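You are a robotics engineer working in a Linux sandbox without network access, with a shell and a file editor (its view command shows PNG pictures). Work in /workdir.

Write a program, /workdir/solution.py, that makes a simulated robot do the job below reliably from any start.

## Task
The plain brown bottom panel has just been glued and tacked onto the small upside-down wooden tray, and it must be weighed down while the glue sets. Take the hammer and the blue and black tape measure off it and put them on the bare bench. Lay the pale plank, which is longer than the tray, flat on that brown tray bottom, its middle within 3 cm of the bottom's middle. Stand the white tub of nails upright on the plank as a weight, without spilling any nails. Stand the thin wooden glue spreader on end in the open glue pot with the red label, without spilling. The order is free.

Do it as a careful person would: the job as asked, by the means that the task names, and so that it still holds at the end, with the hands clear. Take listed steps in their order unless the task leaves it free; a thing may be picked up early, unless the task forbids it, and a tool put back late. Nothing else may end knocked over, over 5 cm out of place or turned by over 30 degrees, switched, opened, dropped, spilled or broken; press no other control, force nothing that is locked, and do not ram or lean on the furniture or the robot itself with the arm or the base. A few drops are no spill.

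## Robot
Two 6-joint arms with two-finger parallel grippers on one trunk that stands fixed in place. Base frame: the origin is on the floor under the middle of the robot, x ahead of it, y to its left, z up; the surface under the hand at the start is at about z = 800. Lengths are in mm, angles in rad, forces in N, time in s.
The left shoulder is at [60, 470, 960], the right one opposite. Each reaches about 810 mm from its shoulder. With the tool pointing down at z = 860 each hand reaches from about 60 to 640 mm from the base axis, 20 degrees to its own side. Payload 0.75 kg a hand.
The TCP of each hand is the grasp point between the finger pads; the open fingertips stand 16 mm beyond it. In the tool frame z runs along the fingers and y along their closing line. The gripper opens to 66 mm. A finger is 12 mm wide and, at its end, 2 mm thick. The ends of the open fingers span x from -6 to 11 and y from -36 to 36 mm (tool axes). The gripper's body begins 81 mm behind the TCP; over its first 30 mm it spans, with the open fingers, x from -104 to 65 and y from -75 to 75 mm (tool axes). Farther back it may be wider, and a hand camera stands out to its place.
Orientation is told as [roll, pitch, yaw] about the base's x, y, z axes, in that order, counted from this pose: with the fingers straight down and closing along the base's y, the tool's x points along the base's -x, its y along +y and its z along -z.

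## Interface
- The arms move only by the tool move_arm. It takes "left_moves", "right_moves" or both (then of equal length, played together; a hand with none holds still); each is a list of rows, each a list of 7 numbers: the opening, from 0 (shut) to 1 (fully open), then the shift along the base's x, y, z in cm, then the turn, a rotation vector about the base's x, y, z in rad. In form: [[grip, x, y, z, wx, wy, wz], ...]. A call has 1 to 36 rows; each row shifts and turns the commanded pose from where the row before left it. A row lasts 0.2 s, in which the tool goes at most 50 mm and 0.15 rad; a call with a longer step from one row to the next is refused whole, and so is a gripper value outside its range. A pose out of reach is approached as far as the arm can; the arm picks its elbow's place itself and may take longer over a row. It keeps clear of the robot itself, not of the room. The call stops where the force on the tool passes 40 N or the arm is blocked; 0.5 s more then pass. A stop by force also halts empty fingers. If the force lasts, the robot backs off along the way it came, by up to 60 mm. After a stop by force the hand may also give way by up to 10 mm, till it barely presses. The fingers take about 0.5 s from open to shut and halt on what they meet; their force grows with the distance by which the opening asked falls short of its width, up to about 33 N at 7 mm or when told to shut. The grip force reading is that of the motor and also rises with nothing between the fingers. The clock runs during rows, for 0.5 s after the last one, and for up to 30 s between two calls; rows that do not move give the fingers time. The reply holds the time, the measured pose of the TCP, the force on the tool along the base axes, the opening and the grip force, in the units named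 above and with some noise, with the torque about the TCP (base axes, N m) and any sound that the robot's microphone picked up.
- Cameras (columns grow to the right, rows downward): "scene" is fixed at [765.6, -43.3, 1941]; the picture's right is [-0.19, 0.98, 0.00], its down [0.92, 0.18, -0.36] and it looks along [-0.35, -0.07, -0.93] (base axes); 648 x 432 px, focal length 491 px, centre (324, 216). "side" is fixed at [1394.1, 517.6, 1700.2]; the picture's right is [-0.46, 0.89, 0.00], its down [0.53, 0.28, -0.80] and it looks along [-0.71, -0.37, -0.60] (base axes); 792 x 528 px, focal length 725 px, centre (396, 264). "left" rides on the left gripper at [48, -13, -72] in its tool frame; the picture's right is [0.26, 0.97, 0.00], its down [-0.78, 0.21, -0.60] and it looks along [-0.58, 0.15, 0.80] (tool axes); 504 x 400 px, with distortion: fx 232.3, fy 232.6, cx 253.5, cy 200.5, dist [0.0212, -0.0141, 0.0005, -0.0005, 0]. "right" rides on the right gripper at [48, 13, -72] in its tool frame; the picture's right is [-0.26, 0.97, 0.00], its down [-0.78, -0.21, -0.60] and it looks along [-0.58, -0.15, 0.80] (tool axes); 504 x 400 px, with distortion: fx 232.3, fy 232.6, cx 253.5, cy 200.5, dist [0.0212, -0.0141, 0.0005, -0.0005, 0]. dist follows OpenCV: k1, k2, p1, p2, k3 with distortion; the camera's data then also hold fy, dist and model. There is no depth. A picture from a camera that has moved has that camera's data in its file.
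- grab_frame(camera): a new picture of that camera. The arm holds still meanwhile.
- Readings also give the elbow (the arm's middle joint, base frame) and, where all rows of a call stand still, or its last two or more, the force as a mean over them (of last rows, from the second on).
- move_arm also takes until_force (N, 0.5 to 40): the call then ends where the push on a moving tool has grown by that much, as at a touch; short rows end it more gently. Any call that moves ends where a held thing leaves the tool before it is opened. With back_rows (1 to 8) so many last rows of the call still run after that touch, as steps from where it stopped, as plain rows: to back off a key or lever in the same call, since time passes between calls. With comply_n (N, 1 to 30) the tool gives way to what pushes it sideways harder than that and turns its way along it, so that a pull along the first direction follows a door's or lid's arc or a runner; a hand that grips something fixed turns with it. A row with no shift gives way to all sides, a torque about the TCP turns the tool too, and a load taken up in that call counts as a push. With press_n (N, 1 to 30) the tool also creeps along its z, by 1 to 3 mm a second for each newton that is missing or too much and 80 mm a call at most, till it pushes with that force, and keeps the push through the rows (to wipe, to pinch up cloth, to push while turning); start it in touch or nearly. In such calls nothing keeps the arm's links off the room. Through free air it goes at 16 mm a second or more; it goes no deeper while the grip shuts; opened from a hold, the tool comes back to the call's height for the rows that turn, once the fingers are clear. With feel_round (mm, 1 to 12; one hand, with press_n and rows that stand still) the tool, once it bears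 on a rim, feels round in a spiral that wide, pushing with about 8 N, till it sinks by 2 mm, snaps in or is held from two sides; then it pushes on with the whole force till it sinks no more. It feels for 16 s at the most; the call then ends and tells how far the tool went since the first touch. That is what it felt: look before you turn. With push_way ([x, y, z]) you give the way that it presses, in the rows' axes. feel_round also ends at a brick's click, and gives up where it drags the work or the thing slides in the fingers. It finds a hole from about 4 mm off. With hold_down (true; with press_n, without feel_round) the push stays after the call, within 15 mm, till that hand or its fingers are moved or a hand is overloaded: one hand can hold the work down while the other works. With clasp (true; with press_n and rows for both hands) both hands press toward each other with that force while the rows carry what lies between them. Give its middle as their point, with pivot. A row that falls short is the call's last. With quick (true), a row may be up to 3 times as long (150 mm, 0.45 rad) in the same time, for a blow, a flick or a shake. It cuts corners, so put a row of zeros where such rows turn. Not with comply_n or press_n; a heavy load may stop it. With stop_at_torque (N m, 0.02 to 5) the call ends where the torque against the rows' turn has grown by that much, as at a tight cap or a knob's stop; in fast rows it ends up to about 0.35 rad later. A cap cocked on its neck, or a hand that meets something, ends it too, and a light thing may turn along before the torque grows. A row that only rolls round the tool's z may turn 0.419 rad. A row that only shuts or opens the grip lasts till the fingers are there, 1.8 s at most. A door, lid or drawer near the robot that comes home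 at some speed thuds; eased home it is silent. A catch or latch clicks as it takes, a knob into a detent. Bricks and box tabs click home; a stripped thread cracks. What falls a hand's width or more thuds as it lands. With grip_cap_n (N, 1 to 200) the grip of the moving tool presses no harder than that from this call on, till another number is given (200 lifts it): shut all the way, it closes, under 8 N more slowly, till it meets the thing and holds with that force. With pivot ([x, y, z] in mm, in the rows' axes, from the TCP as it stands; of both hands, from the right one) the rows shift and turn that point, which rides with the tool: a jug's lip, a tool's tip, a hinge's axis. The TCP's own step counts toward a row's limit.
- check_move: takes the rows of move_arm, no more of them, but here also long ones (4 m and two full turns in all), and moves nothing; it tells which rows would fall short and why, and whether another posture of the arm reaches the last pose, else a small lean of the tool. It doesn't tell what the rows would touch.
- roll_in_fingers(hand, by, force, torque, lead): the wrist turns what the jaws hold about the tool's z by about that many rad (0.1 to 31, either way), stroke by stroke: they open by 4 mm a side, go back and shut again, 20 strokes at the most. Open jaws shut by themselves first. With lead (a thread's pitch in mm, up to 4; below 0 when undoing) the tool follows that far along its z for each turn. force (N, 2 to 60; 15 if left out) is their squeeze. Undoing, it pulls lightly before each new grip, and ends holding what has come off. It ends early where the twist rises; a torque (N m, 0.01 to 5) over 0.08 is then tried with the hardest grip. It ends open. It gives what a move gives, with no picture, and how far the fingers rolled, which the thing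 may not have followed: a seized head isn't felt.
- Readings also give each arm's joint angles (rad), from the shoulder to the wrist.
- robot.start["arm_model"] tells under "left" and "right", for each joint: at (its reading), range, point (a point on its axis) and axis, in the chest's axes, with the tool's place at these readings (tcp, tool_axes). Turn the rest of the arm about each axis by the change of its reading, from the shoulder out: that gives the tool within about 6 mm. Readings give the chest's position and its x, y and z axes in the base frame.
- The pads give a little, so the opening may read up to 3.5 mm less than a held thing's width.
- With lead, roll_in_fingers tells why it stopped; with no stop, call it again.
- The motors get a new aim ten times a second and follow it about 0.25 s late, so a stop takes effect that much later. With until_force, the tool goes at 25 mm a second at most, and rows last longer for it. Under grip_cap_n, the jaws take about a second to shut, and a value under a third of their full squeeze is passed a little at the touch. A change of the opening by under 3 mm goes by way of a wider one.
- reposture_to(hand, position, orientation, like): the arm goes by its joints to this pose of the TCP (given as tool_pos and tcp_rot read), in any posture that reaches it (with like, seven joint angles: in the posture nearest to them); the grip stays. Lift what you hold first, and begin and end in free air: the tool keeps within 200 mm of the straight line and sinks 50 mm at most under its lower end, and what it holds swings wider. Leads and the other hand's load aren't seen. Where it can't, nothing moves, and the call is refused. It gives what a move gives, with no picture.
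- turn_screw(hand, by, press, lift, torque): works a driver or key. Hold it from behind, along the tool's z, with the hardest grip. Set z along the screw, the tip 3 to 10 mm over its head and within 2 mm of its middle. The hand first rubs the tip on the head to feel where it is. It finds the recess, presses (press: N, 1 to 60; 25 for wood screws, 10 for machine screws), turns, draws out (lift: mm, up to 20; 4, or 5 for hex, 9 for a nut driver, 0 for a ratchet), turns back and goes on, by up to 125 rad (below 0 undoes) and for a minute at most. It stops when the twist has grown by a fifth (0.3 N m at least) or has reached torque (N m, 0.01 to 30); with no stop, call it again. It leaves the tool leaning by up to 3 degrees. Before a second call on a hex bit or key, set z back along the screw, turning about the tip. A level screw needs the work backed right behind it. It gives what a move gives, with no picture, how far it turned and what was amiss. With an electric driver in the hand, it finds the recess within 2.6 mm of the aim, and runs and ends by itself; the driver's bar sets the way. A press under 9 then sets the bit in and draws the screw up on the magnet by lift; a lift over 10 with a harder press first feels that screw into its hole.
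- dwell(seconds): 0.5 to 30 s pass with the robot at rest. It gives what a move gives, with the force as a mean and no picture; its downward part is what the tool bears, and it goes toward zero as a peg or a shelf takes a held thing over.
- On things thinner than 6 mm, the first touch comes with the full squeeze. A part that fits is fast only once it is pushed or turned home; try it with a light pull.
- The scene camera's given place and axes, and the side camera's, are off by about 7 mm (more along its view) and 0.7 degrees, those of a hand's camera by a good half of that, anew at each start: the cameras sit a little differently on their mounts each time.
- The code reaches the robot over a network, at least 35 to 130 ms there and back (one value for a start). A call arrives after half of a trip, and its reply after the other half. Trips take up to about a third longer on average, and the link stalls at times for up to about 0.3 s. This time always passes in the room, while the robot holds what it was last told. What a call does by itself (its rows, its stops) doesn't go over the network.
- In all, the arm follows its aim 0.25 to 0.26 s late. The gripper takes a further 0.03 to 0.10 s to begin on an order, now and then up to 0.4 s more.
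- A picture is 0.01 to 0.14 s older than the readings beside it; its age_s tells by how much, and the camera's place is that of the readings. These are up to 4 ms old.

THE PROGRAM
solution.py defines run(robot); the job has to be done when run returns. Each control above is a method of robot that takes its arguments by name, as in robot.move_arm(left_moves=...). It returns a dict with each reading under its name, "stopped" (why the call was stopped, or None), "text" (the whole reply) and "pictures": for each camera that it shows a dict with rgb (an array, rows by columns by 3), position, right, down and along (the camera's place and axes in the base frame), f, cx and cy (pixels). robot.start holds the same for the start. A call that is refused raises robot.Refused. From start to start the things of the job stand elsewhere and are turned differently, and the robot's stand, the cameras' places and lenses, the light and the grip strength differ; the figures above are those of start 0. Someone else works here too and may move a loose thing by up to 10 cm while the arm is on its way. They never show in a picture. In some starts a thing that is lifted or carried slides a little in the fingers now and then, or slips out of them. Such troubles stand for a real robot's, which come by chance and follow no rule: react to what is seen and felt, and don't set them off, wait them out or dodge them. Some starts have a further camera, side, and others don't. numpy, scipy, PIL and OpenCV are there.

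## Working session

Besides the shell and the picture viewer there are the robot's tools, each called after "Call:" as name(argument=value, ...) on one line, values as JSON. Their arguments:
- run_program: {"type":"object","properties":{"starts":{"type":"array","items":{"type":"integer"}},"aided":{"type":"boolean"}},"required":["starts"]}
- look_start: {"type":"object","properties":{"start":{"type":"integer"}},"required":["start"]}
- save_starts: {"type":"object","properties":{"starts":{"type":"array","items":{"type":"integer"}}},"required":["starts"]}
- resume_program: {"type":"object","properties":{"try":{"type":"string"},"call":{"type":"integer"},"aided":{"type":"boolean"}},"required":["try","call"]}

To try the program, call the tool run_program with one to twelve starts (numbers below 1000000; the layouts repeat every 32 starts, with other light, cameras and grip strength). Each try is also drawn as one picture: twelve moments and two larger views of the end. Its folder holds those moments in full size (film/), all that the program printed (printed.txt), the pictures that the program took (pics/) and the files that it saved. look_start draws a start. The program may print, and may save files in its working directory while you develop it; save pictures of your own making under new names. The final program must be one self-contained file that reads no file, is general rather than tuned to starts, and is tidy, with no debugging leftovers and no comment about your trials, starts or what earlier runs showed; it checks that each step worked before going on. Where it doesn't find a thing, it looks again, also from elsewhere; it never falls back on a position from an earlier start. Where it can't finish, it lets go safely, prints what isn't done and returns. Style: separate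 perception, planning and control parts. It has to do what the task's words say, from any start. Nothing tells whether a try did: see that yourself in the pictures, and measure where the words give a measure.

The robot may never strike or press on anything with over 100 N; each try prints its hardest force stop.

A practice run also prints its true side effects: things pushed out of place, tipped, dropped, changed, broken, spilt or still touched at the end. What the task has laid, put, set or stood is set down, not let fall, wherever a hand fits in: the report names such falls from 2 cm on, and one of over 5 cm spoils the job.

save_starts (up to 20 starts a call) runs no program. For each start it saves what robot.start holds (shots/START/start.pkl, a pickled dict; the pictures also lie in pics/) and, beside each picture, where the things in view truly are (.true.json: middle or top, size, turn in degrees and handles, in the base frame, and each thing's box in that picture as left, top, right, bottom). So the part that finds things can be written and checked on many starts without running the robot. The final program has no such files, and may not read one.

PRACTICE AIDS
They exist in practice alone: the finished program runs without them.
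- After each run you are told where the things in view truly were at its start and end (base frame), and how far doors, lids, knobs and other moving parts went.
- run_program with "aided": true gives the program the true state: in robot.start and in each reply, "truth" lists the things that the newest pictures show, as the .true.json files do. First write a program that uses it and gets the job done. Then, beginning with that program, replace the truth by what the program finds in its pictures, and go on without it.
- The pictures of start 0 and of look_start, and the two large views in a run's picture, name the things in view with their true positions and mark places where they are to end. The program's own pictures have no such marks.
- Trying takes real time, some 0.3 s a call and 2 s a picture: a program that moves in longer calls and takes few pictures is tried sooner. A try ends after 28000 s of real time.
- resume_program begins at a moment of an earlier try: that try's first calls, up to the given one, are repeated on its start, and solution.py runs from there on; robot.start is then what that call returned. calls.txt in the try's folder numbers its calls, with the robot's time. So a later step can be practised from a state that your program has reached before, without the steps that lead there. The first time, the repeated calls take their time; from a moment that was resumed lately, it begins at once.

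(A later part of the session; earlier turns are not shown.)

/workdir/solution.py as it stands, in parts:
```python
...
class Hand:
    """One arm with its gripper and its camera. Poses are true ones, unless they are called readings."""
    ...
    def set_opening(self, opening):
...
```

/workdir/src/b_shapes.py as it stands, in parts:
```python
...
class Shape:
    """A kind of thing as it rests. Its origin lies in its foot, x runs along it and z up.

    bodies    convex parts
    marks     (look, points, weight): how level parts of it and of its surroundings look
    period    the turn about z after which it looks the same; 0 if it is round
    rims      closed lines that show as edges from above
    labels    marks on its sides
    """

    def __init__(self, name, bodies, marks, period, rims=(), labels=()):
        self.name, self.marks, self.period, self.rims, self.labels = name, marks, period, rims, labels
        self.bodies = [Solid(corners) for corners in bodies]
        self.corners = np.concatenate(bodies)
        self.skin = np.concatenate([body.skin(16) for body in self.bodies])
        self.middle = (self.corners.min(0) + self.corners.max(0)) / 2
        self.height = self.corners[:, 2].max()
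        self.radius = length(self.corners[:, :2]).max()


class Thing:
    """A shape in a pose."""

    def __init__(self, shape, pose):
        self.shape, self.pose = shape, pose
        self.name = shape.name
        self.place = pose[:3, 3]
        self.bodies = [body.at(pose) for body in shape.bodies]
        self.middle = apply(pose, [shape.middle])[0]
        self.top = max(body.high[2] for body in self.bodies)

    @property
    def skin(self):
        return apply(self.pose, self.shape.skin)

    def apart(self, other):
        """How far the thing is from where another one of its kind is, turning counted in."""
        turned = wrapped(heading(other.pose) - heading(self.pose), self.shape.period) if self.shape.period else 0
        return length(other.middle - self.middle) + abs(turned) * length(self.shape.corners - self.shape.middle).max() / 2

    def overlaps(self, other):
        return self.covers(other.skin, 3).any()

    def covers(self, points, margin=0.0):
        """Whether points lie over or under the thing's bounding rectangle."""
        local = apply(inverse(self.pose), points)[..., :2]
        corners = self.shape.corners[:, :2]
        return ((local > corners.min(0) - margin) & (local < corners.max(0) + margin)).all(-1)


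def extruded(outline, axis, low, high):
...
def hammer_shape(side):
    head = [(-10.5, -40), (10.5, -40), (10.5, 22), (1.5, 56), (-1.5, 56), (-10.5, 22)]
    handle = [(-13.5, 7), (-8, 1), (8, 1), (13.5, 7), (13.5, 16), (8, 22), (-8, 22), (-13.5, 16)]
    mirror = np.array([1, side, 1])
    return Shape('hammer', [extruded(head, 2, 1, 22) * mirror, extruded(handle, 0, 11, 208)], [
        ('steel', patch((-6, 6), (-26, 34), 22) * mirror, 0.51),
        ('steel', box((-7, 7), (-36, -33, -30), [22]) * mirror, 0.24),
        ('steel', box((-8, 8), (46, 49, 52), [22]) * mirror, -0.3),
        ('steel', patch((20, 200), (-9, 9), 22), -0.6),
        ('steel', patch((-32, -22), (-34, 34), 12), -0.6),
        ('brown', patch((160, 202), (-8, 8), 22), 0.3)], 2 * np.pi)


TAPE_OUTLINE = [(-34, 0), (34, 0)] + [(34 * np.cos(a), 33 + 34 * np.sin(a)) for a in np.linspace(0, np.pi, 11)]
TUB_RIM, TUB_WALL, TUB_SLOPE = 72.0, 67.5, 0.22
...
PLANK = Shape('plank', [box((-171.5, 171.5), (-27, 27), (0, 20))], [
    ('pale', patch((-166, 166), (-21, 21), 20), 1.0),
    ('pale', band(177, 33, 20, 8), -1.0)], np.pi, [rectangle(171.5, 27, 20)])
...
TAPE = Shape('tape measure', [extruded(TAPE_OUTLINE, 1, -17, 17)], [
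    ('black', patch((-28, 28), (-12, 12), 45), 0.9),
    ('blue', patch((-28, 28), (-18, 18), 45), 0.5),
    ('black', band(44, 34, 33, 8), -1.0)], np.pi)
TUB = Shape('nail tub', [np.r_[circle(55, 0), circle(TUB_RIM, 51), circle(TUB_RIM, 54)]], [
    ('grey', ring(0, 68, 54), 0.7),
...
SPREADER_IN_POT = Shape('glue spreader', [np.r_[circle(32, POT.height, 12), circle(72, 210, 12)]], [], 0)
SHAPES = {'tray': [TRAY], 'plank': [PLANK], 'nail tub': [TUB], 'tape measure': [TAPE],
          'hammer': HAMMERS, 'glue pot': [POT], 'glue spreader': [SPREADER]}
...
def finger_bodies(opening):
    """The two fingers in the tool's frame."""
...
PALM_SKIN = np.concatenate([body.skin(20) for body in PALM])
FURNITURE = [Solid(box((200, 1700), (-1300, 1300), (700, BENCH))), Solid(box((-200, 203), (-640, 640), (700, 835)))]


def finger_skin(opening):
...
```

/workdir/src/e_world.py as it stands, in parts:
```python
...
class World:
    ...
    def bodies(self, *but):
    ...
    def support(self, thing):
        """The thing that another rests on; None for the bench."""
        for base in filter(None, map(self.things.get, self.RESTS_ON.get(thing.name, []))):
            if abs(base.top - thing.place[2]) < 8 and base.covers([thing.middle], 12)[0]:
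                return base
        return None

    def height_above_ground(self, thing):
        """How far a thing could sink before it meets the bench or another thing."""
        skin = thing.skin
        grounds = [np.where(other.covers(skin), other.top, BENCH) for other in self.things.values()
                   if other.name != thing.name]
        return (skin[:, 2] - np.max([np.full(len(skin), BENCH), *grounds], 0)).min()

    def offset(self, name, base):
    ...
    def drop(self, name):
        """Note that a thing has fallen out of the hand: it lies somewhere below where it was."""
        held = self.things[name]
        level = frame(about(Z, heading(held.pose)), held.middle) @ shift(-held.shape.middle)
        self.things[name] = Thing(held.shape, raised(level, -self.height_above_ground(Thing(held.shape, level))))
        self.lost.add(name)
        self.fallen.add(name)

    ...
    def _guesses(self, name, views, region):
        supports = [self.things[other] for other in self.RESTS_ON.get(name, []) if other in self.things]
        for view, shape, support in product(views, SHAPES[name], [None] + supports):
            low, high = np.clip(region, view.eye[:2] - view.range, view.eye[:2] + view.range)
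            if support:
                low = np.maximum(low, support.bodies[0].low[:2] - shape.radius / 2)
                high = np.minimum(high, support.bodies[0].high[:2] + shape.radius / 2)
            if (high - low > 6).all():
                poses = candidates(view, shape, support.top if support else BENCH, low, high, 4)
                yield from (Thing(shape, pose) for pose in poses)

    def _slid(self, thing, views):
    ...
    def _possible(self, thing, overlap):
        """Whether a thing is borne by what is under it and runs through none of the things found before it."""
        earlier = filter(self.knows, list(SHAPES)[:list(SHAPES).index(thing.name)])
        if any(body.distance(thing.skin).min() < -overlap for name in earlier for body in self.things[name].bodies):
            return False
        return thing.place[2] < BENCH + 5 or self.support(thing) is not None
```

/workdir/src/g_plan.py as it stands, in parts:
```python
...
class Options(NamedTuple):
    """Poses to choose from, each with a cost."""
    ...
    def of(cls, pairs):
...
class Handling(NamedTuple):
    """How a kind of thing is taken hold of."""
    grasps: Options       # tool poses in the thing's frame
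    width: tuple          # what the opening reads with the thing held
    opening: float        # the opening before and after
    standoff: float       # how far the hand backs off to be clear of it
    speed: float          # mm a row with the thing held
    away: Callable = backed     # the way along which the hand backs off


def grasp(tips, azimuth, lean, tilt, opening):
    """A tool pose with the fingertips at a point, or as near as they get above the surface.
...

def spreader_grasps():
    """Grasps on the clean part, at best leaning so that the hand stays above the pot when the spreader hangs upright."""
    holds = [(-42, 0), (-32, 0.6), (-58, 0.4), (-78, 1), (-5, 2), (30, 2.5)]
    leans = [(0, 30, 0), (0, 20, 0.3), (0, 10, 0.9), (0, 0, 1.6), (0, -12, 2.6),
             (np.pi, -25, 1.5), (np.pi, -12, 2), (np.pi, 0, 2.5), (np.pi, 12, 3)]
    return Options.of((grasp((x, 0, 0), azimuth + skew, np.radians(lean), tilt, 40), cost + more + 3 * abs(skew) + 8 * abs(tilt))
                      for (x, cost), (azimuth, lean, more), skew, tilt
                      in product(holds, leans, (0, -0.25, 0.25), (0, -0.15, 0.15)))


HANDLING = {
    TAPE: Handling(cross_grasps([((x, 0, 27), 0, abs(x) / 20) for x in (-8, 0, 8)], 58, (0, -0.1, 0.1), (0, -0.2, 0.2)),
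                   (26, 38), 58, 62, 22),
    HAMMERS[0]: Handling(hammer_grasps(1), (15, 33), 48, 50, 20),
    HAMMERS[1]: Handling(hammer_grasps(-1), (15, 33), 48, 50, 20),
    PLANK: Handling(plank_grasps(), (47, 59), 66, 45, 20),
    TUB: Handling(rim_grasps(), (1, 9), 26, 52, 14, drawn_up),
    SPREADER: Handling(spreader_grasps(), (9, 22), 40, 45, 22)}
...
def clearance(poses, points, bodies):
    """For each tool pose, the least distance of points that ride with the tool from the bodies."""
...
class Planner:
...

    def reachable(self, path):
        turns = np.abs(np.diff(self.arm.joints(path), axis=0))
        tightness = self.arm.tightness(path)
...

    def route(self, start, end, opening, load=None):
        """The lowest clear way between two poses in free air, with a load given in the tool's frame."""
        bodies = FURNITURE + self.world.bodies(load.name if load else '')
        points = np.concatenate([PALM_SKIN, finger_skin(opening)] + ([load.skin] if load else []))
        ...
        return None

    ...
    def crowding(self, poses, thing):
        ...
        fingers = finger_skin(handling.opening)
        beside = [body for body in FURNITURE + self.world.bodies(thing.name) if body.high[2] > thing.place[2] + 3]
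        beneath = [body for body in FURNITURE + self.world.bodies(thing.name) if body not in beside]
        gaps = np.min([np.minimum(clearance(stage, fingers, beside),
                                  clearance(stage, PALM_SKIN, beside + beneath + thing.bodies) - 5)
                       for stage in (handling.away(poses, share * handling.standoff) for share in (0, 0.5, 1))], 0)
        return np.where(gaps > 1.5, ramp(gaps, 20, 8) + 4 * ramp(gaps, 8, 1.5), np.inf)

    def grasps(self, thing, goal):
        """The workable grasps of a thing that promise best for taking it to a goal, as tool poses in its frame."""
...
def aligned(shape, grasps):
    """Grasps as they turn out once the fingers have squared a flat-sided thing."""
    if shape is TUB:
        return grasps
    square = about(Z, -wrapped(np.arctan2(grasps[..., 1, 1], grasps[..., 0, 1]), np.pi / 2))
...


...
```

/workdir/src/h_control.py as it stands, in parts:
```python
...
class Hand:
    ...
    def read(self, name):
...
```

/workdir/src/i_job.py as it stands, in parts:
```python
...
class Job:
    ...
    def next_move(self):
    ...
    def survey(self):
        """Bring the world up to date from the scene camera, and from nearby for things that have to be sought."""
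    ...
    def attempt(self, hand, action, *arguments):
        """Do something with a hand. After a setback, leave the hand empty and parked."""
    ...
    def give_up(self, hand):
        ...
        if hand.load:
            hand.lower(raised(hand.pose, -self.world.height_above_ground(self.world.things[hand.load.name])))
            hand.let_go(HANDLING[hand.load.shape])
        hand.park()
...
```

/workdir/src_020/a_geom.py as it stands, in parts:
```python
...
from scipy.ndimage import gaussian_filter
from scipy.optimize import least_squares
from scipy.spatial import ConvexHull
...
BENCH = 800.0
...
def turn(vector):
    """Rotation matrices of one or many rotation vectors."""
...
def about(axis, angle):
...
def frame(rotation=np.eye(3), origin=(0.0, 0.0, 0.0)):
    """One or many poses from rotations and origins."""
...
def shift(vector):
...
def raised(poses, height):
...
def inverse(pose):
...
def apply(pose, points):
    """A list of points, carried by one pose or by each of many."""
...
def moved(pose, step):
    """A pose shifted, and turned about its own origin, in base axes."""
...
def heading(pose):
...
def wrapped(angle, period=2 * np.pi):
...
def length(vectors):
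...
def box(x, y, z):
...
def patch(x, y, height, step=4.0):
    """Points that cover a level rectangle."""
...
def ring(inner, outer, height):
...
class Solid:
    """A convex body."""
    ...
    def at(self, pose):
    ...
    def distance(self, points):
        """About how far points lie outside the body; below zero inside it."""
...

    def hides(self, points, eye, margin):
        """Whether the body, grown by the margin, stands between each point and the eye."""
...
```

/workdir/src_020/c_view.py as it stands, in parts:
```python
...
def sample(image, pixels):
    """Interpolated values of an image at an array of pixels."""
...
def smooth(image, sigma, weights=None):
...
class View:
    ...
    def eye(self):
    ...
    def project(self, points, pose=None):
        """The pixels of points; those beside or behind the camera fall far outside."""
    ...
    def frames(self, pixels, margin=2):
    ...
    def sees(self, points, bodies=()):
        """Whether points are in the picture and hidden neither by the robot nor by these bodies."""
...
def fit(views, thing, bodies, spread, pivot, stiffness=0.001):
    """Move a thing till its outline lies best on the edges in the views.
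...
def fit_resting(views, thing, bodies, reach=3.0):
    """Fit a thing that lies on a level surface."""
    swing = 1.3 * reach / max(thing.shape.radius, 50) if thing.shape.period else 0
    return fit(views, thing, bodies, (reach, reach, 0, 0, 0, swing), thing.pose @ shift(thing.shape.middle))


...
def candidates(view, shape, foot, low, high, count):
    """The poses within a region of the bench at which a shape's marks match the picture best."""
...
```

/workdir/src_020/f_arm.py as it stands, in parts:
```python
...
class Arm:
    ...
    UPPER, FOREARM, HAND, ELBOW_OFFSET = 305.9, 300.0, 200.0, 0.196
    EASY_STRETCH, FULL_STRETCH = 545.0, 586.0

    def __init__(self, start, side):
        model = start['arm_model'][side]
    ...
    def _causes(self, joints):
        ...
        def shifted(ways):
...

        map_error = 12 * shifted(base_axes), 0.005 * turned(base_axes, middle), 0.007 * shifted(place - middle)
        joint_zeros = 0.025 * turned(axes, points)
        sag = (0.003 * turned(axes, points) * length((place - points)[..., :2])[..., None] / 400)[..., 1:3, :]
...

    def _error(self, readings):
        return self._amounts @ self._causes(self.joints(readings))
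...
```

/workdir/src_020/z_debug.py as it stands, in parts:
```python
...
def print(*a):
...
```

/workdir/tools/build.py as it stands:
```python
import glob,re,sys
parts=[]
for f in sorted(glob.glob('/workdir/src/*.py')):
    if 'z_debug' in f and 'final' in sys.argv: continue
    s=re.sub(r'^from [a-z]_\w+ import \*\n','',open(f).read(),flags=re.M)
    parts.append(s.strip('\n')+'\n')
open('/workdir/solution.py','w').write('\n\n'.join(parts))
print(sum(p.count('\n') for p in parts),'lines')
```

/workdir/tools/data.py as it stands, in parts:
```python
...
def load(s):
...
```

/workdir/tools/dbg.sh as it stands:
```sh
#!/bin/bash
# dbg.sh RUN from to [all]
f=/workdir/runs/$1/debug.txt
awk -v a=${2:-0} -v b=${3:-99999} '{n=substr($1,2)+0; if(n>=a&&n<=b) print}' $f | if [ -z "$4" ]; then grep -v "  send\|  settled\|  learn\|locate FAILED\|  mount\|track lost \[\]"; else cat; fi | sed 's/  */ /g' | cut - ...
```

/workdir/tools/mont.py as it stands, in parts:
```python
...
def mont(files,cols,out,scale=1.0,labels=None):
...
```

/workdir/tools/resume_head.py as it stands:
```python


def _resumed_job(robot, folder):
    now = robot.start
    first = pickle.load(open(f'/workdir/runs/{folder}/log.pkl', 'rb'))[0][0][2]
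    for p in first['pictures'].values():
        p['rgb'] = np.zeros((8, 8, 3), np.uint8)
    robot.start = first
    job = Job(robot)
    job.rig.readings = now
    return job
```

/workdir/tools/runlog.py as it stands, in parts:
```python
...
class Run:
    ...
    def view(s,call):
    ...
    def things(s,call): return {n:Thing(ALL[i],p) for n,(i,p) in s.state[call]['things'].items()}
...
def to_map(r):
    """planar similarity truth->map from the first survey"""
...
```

View /workdir/view/a.png

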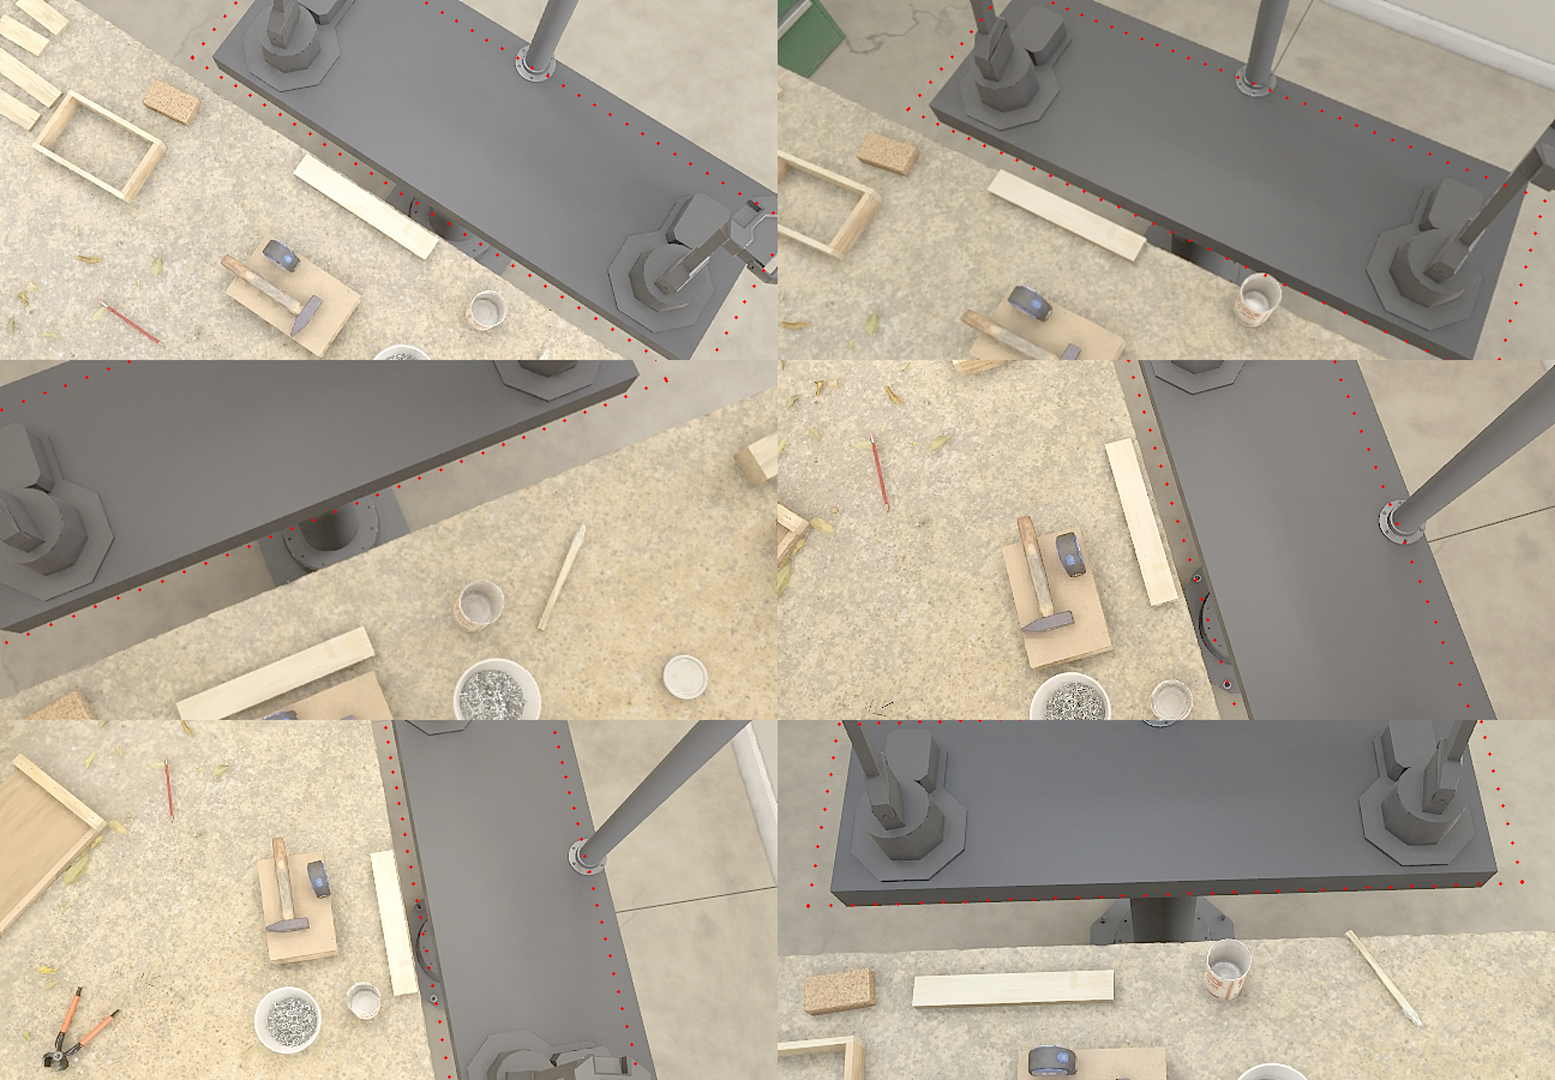

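```bash
cd /workdir/tools && export OMP_NUM_THREADS=1; python3 - <<'EOF'
from runlog import *
xs=np.arange(140,230,2.); zs=np.arange(740,900,3.); acc=np.zeros((len(xs),len(zs))); n=0
for name in sorted(os.listdir('/workdir/runs')):
    if name[:3] not in('020','021'): continue
    r=Run(name); f,_=to_map(r)
    calls=[s['call'] for s in r.states if s['camera']=='scene'][:1]+[s['call'] for s in r.states if s['camera']!='scene'][:4]
    for c in calls:
        v=r.view(c); ys=np.arange(-500,500,25.); off=np.array([(*(f((190,y))-(190,y)),0) for y in ys])
        P=np.stack(np.meshgrid(xs,zs,ys,indexing='ij'),-1)[...,[0,2,1]]+off
        px=v.project(P); ok=v.frames(px).all((0,1))&(length(P[0,0]-v.eye)<(2000 if r.state[c]['camera']=='scene' else 550))
        if ok.sum()<5: continue
        g=smooth(v.tones[...,0],0.8); g=np.hypot(cv2.Sobel(g,cv2.CV_32F,1,0),cv2.Sobel(g,cv2.CV_32F,0,1))
        s=np.median(sample(g,px[:,:,ok]),-1); acc+=s/(s+0.3); n+=1
acc/=n; im=((acc-acc.min())/(np.ptp(acc))*255).astype(np.uint8).T[::-1]
cv2.imwrite('/workdir/view/a.png',cv2.resize(im,None,fx=8,fy=12,interpolation=cv2.INTER_NEAREST))
from scipy.ndimage import maximum_filter
for i,j in zip(*np.nonzero(acc==maximum_filter(acc,5))): print(xs[i],zs[j],round(acc[i,j],2))
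print(n)
EOF
```

```text
140.0 878.0 0.08
142.0 827.0 0.07
142.0 842.0 0.08
142.0 899.0 0.08
148.0 854.0 0.08
148.0 893.0 0.08
150.0 815.0 0.08
152.0 869.0 0.08
154.0 851.0 0.08
156.0 890.0 0.08
158.0 899.0 0.08
168.0 896.0 0.09
176.0 833.0 0.72
180.0 782.0 0.74
200.0 740.0 0.36
206.0 764.0 0.37
210.0 752.0 0.4
210.0 881.0 0.45
218.0 851.0 0.29
220.0 863.0 0.28
226.0 773.0 0.65
228.0 785.0 0.65
63
```

View /workdir/view/a.png

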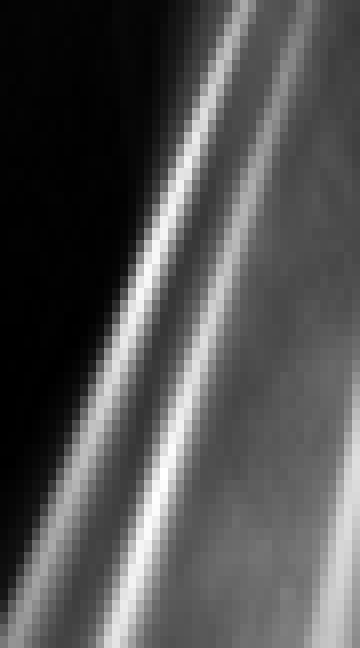

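```bash
cd /workdir/tools && export OMP_NUM_THREADS=1; python3 - <<'EOF'
from runlog import *
r=Run('023_start136')
# tape frame: origin at the disc centre, u along the base, v towards the crown
c0=np.array([328+193*.3,-303+188*.3]); u=np.array([-0.291,0.957]); w=np.array([0.957,0.291])
a,b=np.meshgrid(np.arange(-50,50,.2),np.arange(50,-50,-.2))
ims=[]
acc=0
for c in (12,15,18,26,29):
    v=r.view(c); P=np.dstack([c0+a[...,None]*u+b[...,None]*w,np.full(a.shape,824.)])
    acc=acc+sample(np.ascontiguousarray(v.rgb[...,::-1]),v.project(P))/5.
im=(255*(acc/255.)**0.7).astype(np.uint8)
for k in range(0,500,50): im[k,::3]=im[::3,k]=(0,255,0)
ims.append(im)
# the two faces of the standing tape
for name in ('021_start130','021_start133','021_start134','021_start138','021_start131','021_start135'):
    r=Run(name)
    for side in (1,-1):
        best=None
        for st in r.states:
            if st['camera']=='scene' or st.get('load'): continue
            t=r.things(st['call']).get('tape measure'); e=apply(inverse(t.pose),[st['pose'][:3,3]])[0]-(0,side*16,33)
            q=side*e[1]/length(e)**2
            if q>0.001 and (best is None or q>best[0]):
                v=r.view(st['call'])
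                if v.sees(apply(t.pose,box((-30,30),[side*17],(5,60)))).all(): best=(q,v,t)
        if best:
            _,v,t=best; P=apply(t.pose,np.dstack([-side*a,np.full(a.shape,side*15.),b+34]).reshape(-1,3)).reshape(500,500,3)
            ims.append((255*(sample(np.ascontiguousarray(v.rgb[...,::-1]),v.project(P))/255.)**0.7).astype(np.uint8))
mont(ims[:8],4,'/workdir/view/a.png',0.8)
EOF
```

```text
(no output)
```

View /workdir/view/a.png

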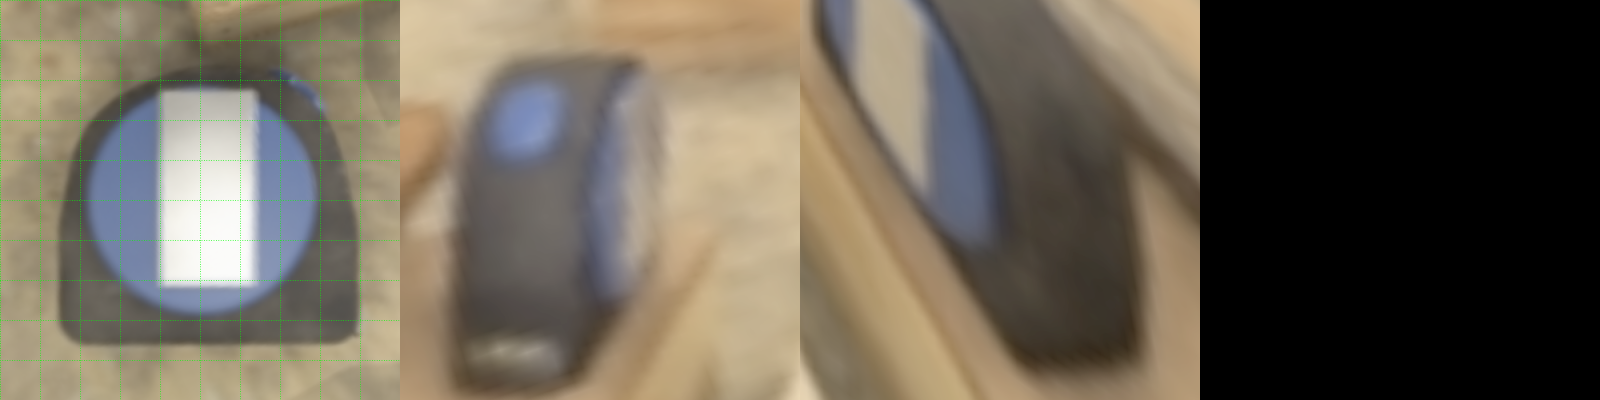

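```bash
cd /workdir && cat > tools/ed.py <<'EOF'
def sub(f, a, b):
    f='/workdir/src/'+f; s=open(f).read(); assert s.count(a)==1,(f,a,s.count(a)); open(f,'w').write(s.replace(a,b))
EOF
cd tools && python3 - <<'EOF'
from ed import sub
# --- deck
sub('b_shapes.py',"""FURNITURE = [Solid(box((200, 1700), (-1300, 1300), (700, BENCH))), Solid(box((-200, 203), (-640, 640), (700, 835)))]
""","""BENCH_TOP = Solid(box((190, 1700), (-1300, 1300), (700, BENCH)))
ROBOT_DECK = Solid(box((-250, 186), (-620, 620), (700, 838)))
""")
sub('f_arm.py','''    def _error(self, readings):''','''    @property
    def map_shift(self):
        """Where the base frame's origin lies in the map."""
        return self.MAP_SPREAD * self._amounts[:3]

    def _error(self, readings):''')
sub('f_arm.py',"""        map_error = 12 * shifted(base_axes), 0.005 * turned(base_axes, middle), 0.007 * shifted(place - middle)
""","""        map_error = (self.MAP_SPREAD * shifted(base_axes), 0.005 * turned(base_axes, middle),
                     0.007 * shifted(place - middle))
""")
sub('f_arm.py',"""    EASY_STRETCH, FULL_STRETCH = 545.0, 586.0
""","""    EASY_STRETCH, FULL_STRETCH = 545.0, 586.0
    MAP_SPREAD = 12.0
""")
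sub('g_plan.py','''    def reachable(self, path):''','''    def obstacles(self, *but):
        return [BENCH_TOP, ROBOT_DECK.at(shift(self.arm.map_shift)), *self.world.bodies(*but)]

    def reachable(self, path):''')
sub('g_plan.py',"bodies = FURNITURE + self.world.bodies(load.name if load else '')","bodies = self.obstacles(load and load.name)")
sub('g_plan.py',"""        beside = [body for body in FURNITURE + self.world.bodies(thing.name) if body.high[2] > thing.place[2] + 3]
        beneath = [body for body in FURNITURE + self.world.bodies(thing.name) if body not in beside]
        gaps = np.min([np.minimum(clearance(stage, fingers, beside),
                                  clearance(stage, PALM_SKIN, beside + beneath + thing.bodies) - 5)
""","""        bodies = self.obstacles(thing.name)
        beside = [body for body in bodies if body.high[2] > thing.place[2] + 3]
        gaps = np.min([np.minimum(clearance(stage, fingers, beside), clearance(stage, PALM_SKIN, bodies + thing.bodies) - 5)
""")
# --- tape on its side
sub('b_shapes.py','''TAPE_OUTLINE =''','''def toppled_tape_shape(side):
    """The tape measure on its side, with x towards its crown; on side 1 its belt clip is up."""
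    outline = [(-33.5, -32), (-30, -36), (-18, -36), (-3.5, -35), (9.5, -33), (18.5, -28.5), (26, -21), (31, -12),
               (33.5, 0), (33.5, 9), (32, 18), (25, 27), (15.5, 31), (2.5, 34), (-13.5, 36), (-31, 36), (-33.5, 32.5)]
    mirror = np.array([1, side, 1])
    return Shape('tape measure', [extruded(outline, 2, 2, 29) * mirror], [
        ('blue', box((-8, 0, 8), (-23, -19, 15, 19), [30]) * mirror, 0.6),
        ('blue', patch((-12, 20), (-8, 6), 31) * mirror, -0.2 * side),
        ('black', box((-29, -25, -21), (-31, -27, 27, 31), [29]), 0.5),
        ('black', ring(48, 56, 15), -1.0)], 2 * np.pi)


TAPE_OUTLINE =''')
sub('b_shapes.py',"""TUB = Shape(""","""TOPPLED_TAPES = [toppled_tape_shape(1), toppled_tape_shape(-1)]
TUB = Shape(""")
sub('b_shapes.py',"'tape measure': [TAPE],","'tape measure': [TAPE, *TOPPLED_TAPES],")
sub('b_shapes.py','''        turned = wrapped(heading(other.pose)''','''        if other.shape is not self.shape:
            return np.inf
        turned = wrapped(heading(other.pose)''')
sub('g_plan.py','''def spreader_grasps():''','''def chord_grasps(side):
    """Grasps on the toppled tape measure, which is wider than the jaws, along the chords that fit between them.

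    The fingers lean so that the edges with which they touch it stand upright.
    """
    chords = [((23.5, side), -0.1 * side, 0), ((23.5, side), 0.1 * side, 0.5), ((24, 3 * side), -0.3 * side, 0.5),
              ((-8, -19.5 * side), -1.98 * side, 0), ((-9.5, -19.5 * side), -2.1 * side, 0.3)]
    leans = [(np.pi, 20, 0), (np.pi, 14, 0.5), (np.pi, 27, 0.5), (0, -12, 0), (0, -6, 0.5), (0, -19, 0.5)]
    return Options.of((grasp((*place, 8), way + end, np.radians(lean), tilt, 66), cost + more + 8 * abs(tilt))
                      for (place, way, cost), (end, lean, more), tilt in product(chords, leans, (0, -0.07, 0.07)))


def spreader_grasps():''')
sub('g_plan.py',"""    away: Callable = backed     # the way along which the hand backs off
""","""    squares: bool = True        # whether the shutting fingers turn it square to them
    away: Callable = backed     # the way along which the hand backs off
""")
sub('g_plan.py',"""    PLANK: Handling(""","""    TOPPLED_TAPES[0]: Handling(chord_grasps(1), (44, 64), 66, 45, 16, False),
    TOPPLED_TAPES[1]: Handling(chord_grasps(-1), (44, 64), 66, 45, 16, False),
    PLANK: Handling(""")
sub('g_plan.py',"26, 52, 14, drawn_up)","26, 52, 14, False, drawn_up)")
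sub('g_plan.py',"""    if shape is TUB:
        return grasps""","""    if not HANDLING[shape].squares:
        return grasps""")
EOF
export OMP_NUM_THREADS=1; python3 - <<'EOF'
from runlog import *
for k,sh in enumerate(TOPPLED_TAPES):
    g=HANDLING[sh].grasps.poses
    for i in range(0,len(g),3):
        if (i//3)%6 not in (0,3): continue
        # gaps of each finger and the contact normals
        out=[]
        f=finger_skin(66); n=len(f)//2
        for part in (f[:n],f[n:]):
            dense=np.concatenate([b.skin(1.5) for b in finger_bodies(66)[0::2]]); 
        for b in finger_bodies(66)[0::2]:
            P=apply(g[i],b.skin(1.5)); P=P[(P[:,2]<29)]; way=-np.sign(b.corners[:,1].mean())*g[i][:3,1]
            for d in np.arange(0,20,.25):
                D=sh.bodies[0].distance(P+d*way)
                if D.min()<0: break
            p=(P+d*way)[D.argmin()]; pl=sh.bodies[0].planes; nn=pl[(pl[:,:3]@p+pl[:,3]).argmax(),:3]
            out.append((float(d),int(np.degrees(np.arccos(-nn@way))),p.round().tolist()))
        print(k,i//18,out,round(clearance(g[i][None],f,sh.bodies)[0],1))
EOF
```

```text
0 0 [(1.75, 32, [16.0, -30.0, 10.0]), (6.0, 17, [22.0, 28.0, 10.0])] 1.3
0 0 [(6.0, 17, [21.0, 28.0, 9.0]), (1.5, 32, [16.0, -30.0, 9.0])] 1.2
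0 1 [(7.0, 39, [22.0, -25.0, 10.0]), (2.75, 28, [16.0, 31.0, 10.0])] 2.3
0 1 [(2.5, 28, [16.0, 31.0, 9.0]), (6.75, 39, [21.0, -26.0, 9.0])] 2.3
0 2 [(0.0, 43, [10.0, -27.0, 10.0]), (11.0, 34, [26.0, 25.0, 10.0])] -5.1
0 2 [(10.75, 34, [26.0, 26.0, 9.0]), (0.0, 43, [10.0, -27.0, 9.0])] -5.2
0 3 [(3.25, 23, [-33.0, -3.0, 10.0]), (4.25, 21, [20.0, -27.0, 10.0])] 2.9
0 3 [(4.25, 21, [20.0, -27.0, 9.0]), (3.25, 23, [-33.0, -3.0, 9.0])] 2.9
0 4 [(2.75, 30, [-33.0, -0.0, 10.0]), (5.5, 33, [17.0, -29.0, 10.0])] 2.2
0 4 [(5.5, 33, [17.0, -29.0, 9.0]), (2.5, 30, [-33.0, 0.0, 9.0])] 2.1
1 0 [(6.0, 17, [22.0, -28.0, 10.0]), (1.75, 32, [16.0, 30.0, 10.0])] 1.3
1 0 [(1.5, 32, [16.0, 30.0, 9.0]), (6.0, 17, [21.0, -28.0, 9.0])] 1.2
1 1 [(2.75, 28, [16.0, -31.0, 10.0]), (7.0, 39, [22.0, 25.0, 10.0])] 2.3
1 1 [(6.75, 39, [21.0, 26.0, 9.0]), (2.5, 28, [16.0, -31.0, 9.0])] 2.3
1 2 [(11.0, 34, [26.0, -25.0, 10.0]), (0.0, 43, [10.0, 27.0, 10.0])] -5.1
1 2 [(0.0, 43, [10.0, 27.0, 9.0]), (10.75, 34, [26.0, -26.0, 9.0])] -5.2
1 3 [(4.25, 21, [20.0, 27.0, 10.0]), (3.25, 23, [-33.0, 3.0, 10.0])] 2.9
1 3 [(3.25, 23, [-33.0, 3.0, 9.0]), (4.25, 21, [20.0, 27.0, 9.0])] 2.9
1 4 [(5.5, 33, [17.0, 29.0, 10.0]), (2.75, 30, [-33.0, 0.0, 10.0])] 2.2
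1 4 [(2.5, 30, [-33.0, -0.0, 9.0]), (5.5, 33, [17.0, 29.0, 9.0])] 2.1
```

```bash
cd /workdir/tools && export OMP_NUM_THREADS=1; python3 - <<'EOF'
from runlog import *
from scipy.ndimage import gaussian_filter1d
o=TOPPLED_TAPES[0].corners[:17,:2]; o=np.r_[o,o[:1]]; s=np.r_[0,np.cumsum(length(np.diff(o,axis=0)))]
t=np.arange(0,s[-1],.1); P=np.c_[np.interp(t,s,o[:,0]),np.interp(t,s,o[:,1])]; Q=gaussian_filter1d(P,30,axis=0,mode='wrap')
T=np.roll(Q,-1,0)-np.roll(Q,1,0); N=T[:,::-1]*(1,-1); N/=length(N)[:,None]; N*=np.sign((N*Q).sum(1))[:,None]
for way in np.radians(range(-180,180,6)):
    e=np.array([np.cos(way),np.sin(way)]); f=np.array([-e[1],e[0]])
    for d in np.arange(0,35,.25):   # inner edge of the fingers
        m=P@e>=d; w=P[m]@f
        if np.ptp(w)<=60: break
    a,b=N[m][w.argmax()],N[m][w.argmin()]; ang=np.degrees(np.arccos([a@f,-b@f]))
    if ang.max()<36: print(round(np.degrees(way)),round(way,2),'inner',d,'tips',((d+5)*e+f*(w.max()+w.min())/2).round(1),ang.round())
EOF
```

```text
Traceback (most recent call last):
  File "<stdin>", line 10, in <module>
ValueError: zero-size array to reduction operation maximum which has no identity
```

```bash
cd /workdir/tools && export OMP_NUM_THREADS=1; python3 - <<'EOF'
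from runlog import *
from scipy.ndimage import gaussian_filter1d
o=TOPPLED_TAPES[0].corners[:17,:2]; o=np.r_[o,o[:1]]; s=np.r_[0,np.cumsum(length(np.diff(o,axis=0)))]
t=np.arange(0,s[-1],.1); P=np.c_[np.interp(t,s,o[:,0]),np.interp(t,s,o[:,1])]; Q=gaussian_filter1d(P,30,axis=0,mode='wrap')
T=np.roll(Q,-1,0)-np.roll(Q,1,0); N=T[:,::-1]*(1,-1); N/=length(N)[:,None]; N*=np.sign((N*Q).sum(1))[:,None]
for way in np.radians(range(-180,180,4)):
    e=np.array([np.cos(way),np.sin(way)]); f=np.array([-e[1],e[0]])
    for d in np.arange(0,32,.25):   # inner edge of the fingers
        m=(P@e>=d)&(P@e<=d+11); w=P[m]@f
        if np.ptp(w)<=60: break
    a,b=N[m][w.argmax()],N[m][w.argmin()]; ang=np.degrees(np.arccos([a@f,-b@f]))
    if ang.max()<34 and np.ptp(w)<=60: print(round(np.degrees(way)),round(way,2),'inner',d,'tips',((d+5)*e+f*(w.max()+w.min())/2).round(1),ang.round())
EOF
```

```text
-120 -2.09 inner 15.5 tips [-10.1 -17.9] [25. 30.]
-116 -2.02 inner 15.0 tips [ -8.8 -18. ] [22. 26.]
-112 -1.95 inner 15.0 tips [ -7.6 -18.5] [24. 22.]
-108 -1.88 inner 15.0 tips [ -6.5 -18.9] [25. 18.]
-104 -1.82 inner 15.75 tips [ -5.6 -20. ] [27. 14.]
-100 -1.75 inner 16.75 tips [ -4.9 -21.2] [29. 10.]
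-96 -1.68 inner 18.0 tips [ -4.2 -22.7] [31.  6.]
-92 -1.61 inner 19.25 tips [ -3.7 -24.1] [33.  2.]
-20 -0.35 inner 18.5 tips [22.5 -6.8] [31. 33.]
-4 -0.07 inner 17.0 tips [22.  -0.8] [18. 32.]
0 0.0 inner 16.75 tips [21.8  0.6] [20. 31.]
4 0.07 inner 16.5 tips [21.4  1.8] [20. 32.]
8 0.14 inner 15.75 tips [20.5  3.1] [22. 32.]
12 0.21 inner 15.25 tips [19.8  4.4] [25. 31.]
16 0.28 inner 15.0 tips [19.2  5.8] [28. 29.]
20 0.35 inner 15.25 tips [18.9  7.2] [31. 29.]
24 0.42 inner 15.5 tips [18.5  8.8] [34. 30.]
```

```bash
cd /workdir/tools && python3 - <<'EOF'
from ed import sub
sub('g_plan.py','''    chords = [((23.5, side), -0.1 * side, 0), ((23.5, side), 0.1 * side, 0.5), ((24, 3 * side), -0.3 * side, 0.5),
              ((-8, -19.5 * side), -1.98 * side, 0), ((-9.5, -19.5 * side), -2.1 * side, 0.3)]
''','''    chords = [(-7.8, -18.8, -1.95, 0), (22.1, 1.4, 0.05, 0.5), (19.8, 5.3, 0.25, 0.6), (23, -7, -0.35, 1.2)]
''')
sub('g_plan.py','''    return Options.of((grasp((*place, 8), way + end, np.radians(lean), tilt, 66), cost + more + 8 * abs(tilt))
                      for (place, way, cost), (end, lean, more), tilt in product(chords, leans, (0, -0.07, 0.07)))
''','''    return Options.of((grasp((x, side * y, 8), side * way + end, np.radians(lean), tilt, 66), cost + more + 8 * abs(tilt))
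                      for (x, y, way, cost), (end, lean, more), tilt in product(chords, leans, (0, -0.07, 0.07)))
''')
# --- leaning things
sub('a_geom.py','from scipy.optimize import least_squares','from scipy.optimize import least_squares, linprog')
sub('a_geom.py','''    def hides(self, points, eye, margin):''','''    def top_at(self, points):
        """The height of the body's upper side over or under each point; 0 beside the body."""
        upper = self.planes[self.planes[:, 2] > 0.01]
        heights = ((points[:, :2] @ upper[:, :2].T + upper[:, 3]) / -upper[:, 2]).min(1)
        return np.where(self.distance(np.c_[points[:, :2], heights]) < 2, heights, 0)

    def hides(self, points, eye, margin):''')
sub('b_shapes.py','''    labels    marks on its sides
    """

    def __init__(self, name, bodies, marks, period, rims=(), labels=()):
        self.name, self.marks, self.period, self.rims, self.labels = name, marks, period, rims, labels
''','''    labels    marks on its sides
    balance   the x of its centre of mass
    """

    def __init__(self, name, bodies, marks, period, rims=(), labels=(), balance=0.0):
        self.name, self.marks, self.period, self.rims, self.labels = name, marks, period, rims, labels
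        self.balance = balance
''')
sub('b_shapes.py',"(-8, 8), 22), 0.3)], 2 * np.pi)","(-8, 8), 22), 0.3)], 2 * np.pi, balance=26)")
sub('b_shapes.py','''        self.top = max(body.high[2] for body in self.bodies)
''','''        self.top = max(body.high[2] for body in self.bodies)
        self.leans = pose[2, 2] < 0.9995
''')
sub('b_shapes.py','''    def overlaps(self, other):''','''    def levelled(self):
        """The thing turned level about its middle."""
        return Thing(self.shape, frame(about(Z, heading(self.pose)), self.middle) @ shift(-self.shape.middle))

    def overlaps(self, other):''')
sub('c_view.py','''    """Fit a thing that lies on a level surface."""
    swing = 1.3 * reach / max(thing.shape.radius, 50) if thing.shape.period else 0
    return fit(views, thing, bodies, (reach, reach, 0, 0, 0, swing), thing.pose @ shift(thing.shape.middle))
''','''    """Fit a thing within the level surface on which it lies; or in every way, if it leans."""
    swing = 1.3 * reach / max(thing.shape.radius, 50) if thing.shape.period else 0
    spread = (2 * reach, reach, reach, 0.04, swing, swing) if thing.leans else (reach, reach, 0, 0, 0, swing)
    return fit(views, thing, bodies, spread, thing.pose @ shift(thing.shape.middle))
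''')
sub('e_world.py','''    def height_above_ground(self, thing):
        """How far a thing could sink before it meets the bench or another thing."""
        skin = thing.skin
        grounds = [np.where(other.covers(skin), other.top, BENCH) for other in self.things.values()
                   if other.name != thing.name]
        return (skin[:, 2] - np.max([np.full(len(skin), BENCH), *grounds], 0)).min()
''','''    def gaps_below(self, thing):
        """How far each point of a thing's skin could sink before it meets the bench or another thing."""
        skin = thing.skin
        grounds = [body.top_at(skin) for body in self.bodies(thing.name)]
        return skin[:, 2] - np.max([np.full(len(skin), BENCH), *grounds], 0)
''')
sub('e_world.py','''        held = self.things[name]
        level = frame(about(Z, heading(held.pose)), held.middle) @ shift(-held.shape.middle)
        self.things[name] = Thing(held.shape, raised(level, -self.height_above_ground(Thing(held.shape, level))))
''','''        level = self.things[name].levelled()
        self.things[name] = Thing(level.shape, raised(level.pose, -self.gaps_below(level).min()))
''')
sub('i_job.py','-self.world.height_above_ground(self.world.things[hand.load.name])','-self.world.gaps_below(self.world.things[hand.load.name]).min()')
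sub('e_world.py','''                poses = candidates(view, shape, support.top if support else BENCH, low, high, 4)
                yield from (Thing(shape, pose) for pose in poses)
''','''                for pose in candidates(view, shape, support.top if support else BENCH, low, high, 4):
                    yield Thing(shape, pose)
                    if name in self.fallen and shape.radius > 100:
                        yield from self._propped(Thing(shape, pose), view.eye)

    def _propped(self, seen, eye):
        """The ways in which a long thing may lie across or against others, if from an eye it looks like a level one."""
        for weight in seen.shape.balance + np.array([-22, 22]):
            thing = seen
            for _ in range(3):
                place = eye + (seen.place - eye) * (thing.place[2] - eye[2]) / (seen.place[2] - eye[2])
                thing = self._sunk(Thing(seen.shape, frame(thing.pose[:3, :3], place)), weight)
            if thing.leans or abs(thing.place[2] - seen.place[2]) > 5:
                yield thing

    def _sunk(self, thing, weight):
        """A thing let down, and tipped a little, till the point of its axis at which its weight acts lies lowest."""
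        pivot = apply(thing.pose, [(weight, 0, 0)])[0]
        levers = np.cross(thing.skin - pivot, Z)[:, :2]
        rise, *tip = linprog((1, 0, 0), -np.c_[np.ones(len(levers)), levers], self.gaps_below(thing),
                             bounds=[(None, None), (-0.25, 0.25), (-0.25, 0.25)]).x
        return Thing(thing.shape, frame(turn([*tip, 0]), pivot + rise * Z) @ shift(-pivot) @ thing.pose)
''')
sub('e_world.py','''        return thing.place[2] < BENCH + 5 or self.support(thing) is not None
''','''        if thing.name in self.fallen:
            return self.gaps_below(thing).min() < overlap
        return thing.place[2] < BENCH + 5 or self.support(thing) is not None
''')
sub('e_world.py','''            if abs(base.top - thing.place[2]) < 8 and''','''            if abs(base.top - thing.place[2]) < 8 and''')
EOF
cat > drop_head.py <<'EOF'


# forced drops: the fingers open in the middle of a carry
_plain_send = Hand.send
_DROP = {}


def _dropping_send(hand, steps):
    steps = np.array(steps, float)
    name = hand.load and hand.load.name
    if name in _NAMES and name not in _DROP and length(steps[:, :2].sum(0)) > 60:
        random = np.random.default_rng(int(abs(hand.rig.robot.start['left_tool_pos'][0]) * 10) + len(name))
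        world, load = hand.world, hand.load
        poses = [hand.pose]
        for step in steps:
            poses.append(moved(poses[-1], step))
        share = []
        for pose in poses[1:]:
            t = Thing(load.shape, pose @ load.pose)
            over = t.skin[:, 2] - world.gaps_below(t) > BENCH + 5
            middle = apply(t.pose, [(load.shape.balance, 0, 0)])
            share.append(over.any() and not world.things['tray'].covers(middle)[0])
        rows = np.nonzero(share)[0]
        row = random.choice(rows) if len(rows) else random.integers(len(steps) // 4, max(len(steps) * 3 // 4, 1))
        _DROP[name] = row
        grip = hand.grip
        rows = [[1.0 if i > row else 0.0, *map(float, s[:3] / 10), *map(float, s[3:])] for i, s in enumerate(steps[:row + 1])]
        hand.rig.robot.move_arm(**{f'{hand.side}_moves': (rows + [[1.0, 0, 0, 0, 0, 0, 0]] * 4 + [[0.0, 0, 0, 0, 0, 0, 0]] * 3)[-36:]})
        print('FORCED DROP', name, row, len(steps))
        steps = np.zeros((2, 6))
    _plain_send(hand, steps)


Hand.send = _dropping_send
EOF
cd .. && python3 tools/build.py && cat tools/resume_head.py >> solution.py && cat >> solution.py <<'EOF'


def _experiment(robot):
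    job = _resumed_job(robot, '021_start136')
    for hand in job.hands:
        hand.set_opening(66)
    job.survey()
    job.world.fallen.add('tape measure')
    name, plan = job.next_move()
    hand = job.rig.hands[plan.side]
    job.attempt(hand, job.transfer, hand, name, plan)
    job.survey()

_run = _experiment
EOF
```

```text
2023 lines
```

Call:
resume_program(try="021_start136", call=43, aided=true)

```text
start 136: the program ran to its end; ended at 248 s after 53 calls; force stops 0; side effects: none; picture: runs/024_start136/film.png
truly, at the start (base frame, mm): tape measure middle [460.0, -157.0, 885.0], turned 90.0 degrees; concrete bench top [930.0, 10.0, 800.0], turned 90.0 degrees; hammer middle [535.0, -145.0, 863.0], turned 90.0 degrees; plank middle [259.0, -214.0, 810.0], turned 90.0 degrees; tray bottom middle [510.0, -97.0, 849.0], turned 90.0 degrees; nail tub middle [542.0, 174.0, 827.0], turned 71.0 degrees; glue spreader middle [390.0, 415.0, 805.0], turned 28.0 degrees; glue pot top [264.0, 205.0, 804.0], turned 153.0 degrees; glue pot middle [264.0, 205.0, 858.0], turned 153.0 degrees; tray frame middle [510.0, -97.0, 823.0], turned 90.0 degrees; twig middle [672.0, 204.0, 801.0], turned 29.0 degrees
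truly, at the end (base frame, mm): tape measure middle [392.0, -362.0, 816.0], turned 108.0 degrees; concrete bench top [930.0, 10.0, 800.0], turned 90.0 degrees; hammer middle [537.0, -145.0, 863.0], turned 91.0 degrees; plank middle [259.0, -214.0, 810.0], turned 90.0 degrees; tray bottom middle [512.0, -97.0, 849.0], turned 91.0 degrees; nail tub middle [542.0, 174.0, 827.0], turned 71.0 degrees; glue spreader middle [390.0, 415.0, 805.0], turned 28.0 degrees; glue pot top [264.0, 205.0, 804.0], turned 153.0 degrees; sanding block middle [310.0, -620.0, 815.0], turned 98.0 degrees; timber block middle [350.0, 750.0, 822.0], turned 95.0 degrees; short slat middle [300.0, -1000.0, 806.0], turned 86.0 degrees; tray frame middle [480.0, -685.0, 823.0], turned 94.0 degrees
t248 cpu 79 calls 54
```

```bash
cd /workdir && W=300 tools/dbg.sh 024_start136 0 999
```

```text
[3 t132] find ['tray [ 499. -113. 826.] 90', 'plank [ 239. -232. 810.] 90', 'nail tub [531. 160. 827.] 0', 'tape meas [ 385. -243. 816.] 18', 'hammer [ 525. -161. 864.] -90', 'glue pot [251. 192. 858.] 0', 'glue spre [380. 402. 804.] -153']
[14 t169] find ['tray [ 498. -113. 826.] 90', 'plank [ 239. -233. 810.] 90', 'nail tub [530. 161. 827.] 0', 'tape meas [ 383. -244. 816.] 17', 'hammer [ 528. -162. 864.] -89', 'glue pot [251. 192. 858.] 0', 'glue spre [381. 398. 804.] -154']
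[14 t169] PLAN tape measure aside_goal ('right', 1.3, 'tips', array([ -7.8, -18.8, 8. ]), 'z', array([ 1.3, 3.2, -9.4]), 'direct', True)
[31 t220] TAKEN tape measure open 61.0 grip 32.7
[36 t228] HELD tape meas [ 370. -384. 844.] 17 tilt 0.7 TRUE [386.0, -363.0, 843.0] yaw 108.0 tilt 89 z [827.0, 860.0] open 61.0
[47 t237] LOWERED [ 4.5 1.7 0.7 0.6 -0.6 -0.1] tape meas [ 375. -383. 816.] 17
[53 t248] PRINT cpu 79 calls 54
```

```bash
cd /workdir && ls runs | tail -4 && python3 tools/build.py && cat tools/drop_head.py >> solution.py && echo "_NAMES = ('tape measure', 'hammer', 'plank', 'glue spreader')" >> solution.py && python3 -c "import ast;ast.parse(open('solution.py').read())" && tail -5 solution.py
```

```text
021_start95
022_start136
023_start136
024_start136
2023 lines
    _plain_send(hand, steps)


Hand.send = _dropping_send
_NAMES = ('tape measure', 'hammer', 'plank', 'glue spreader')
```

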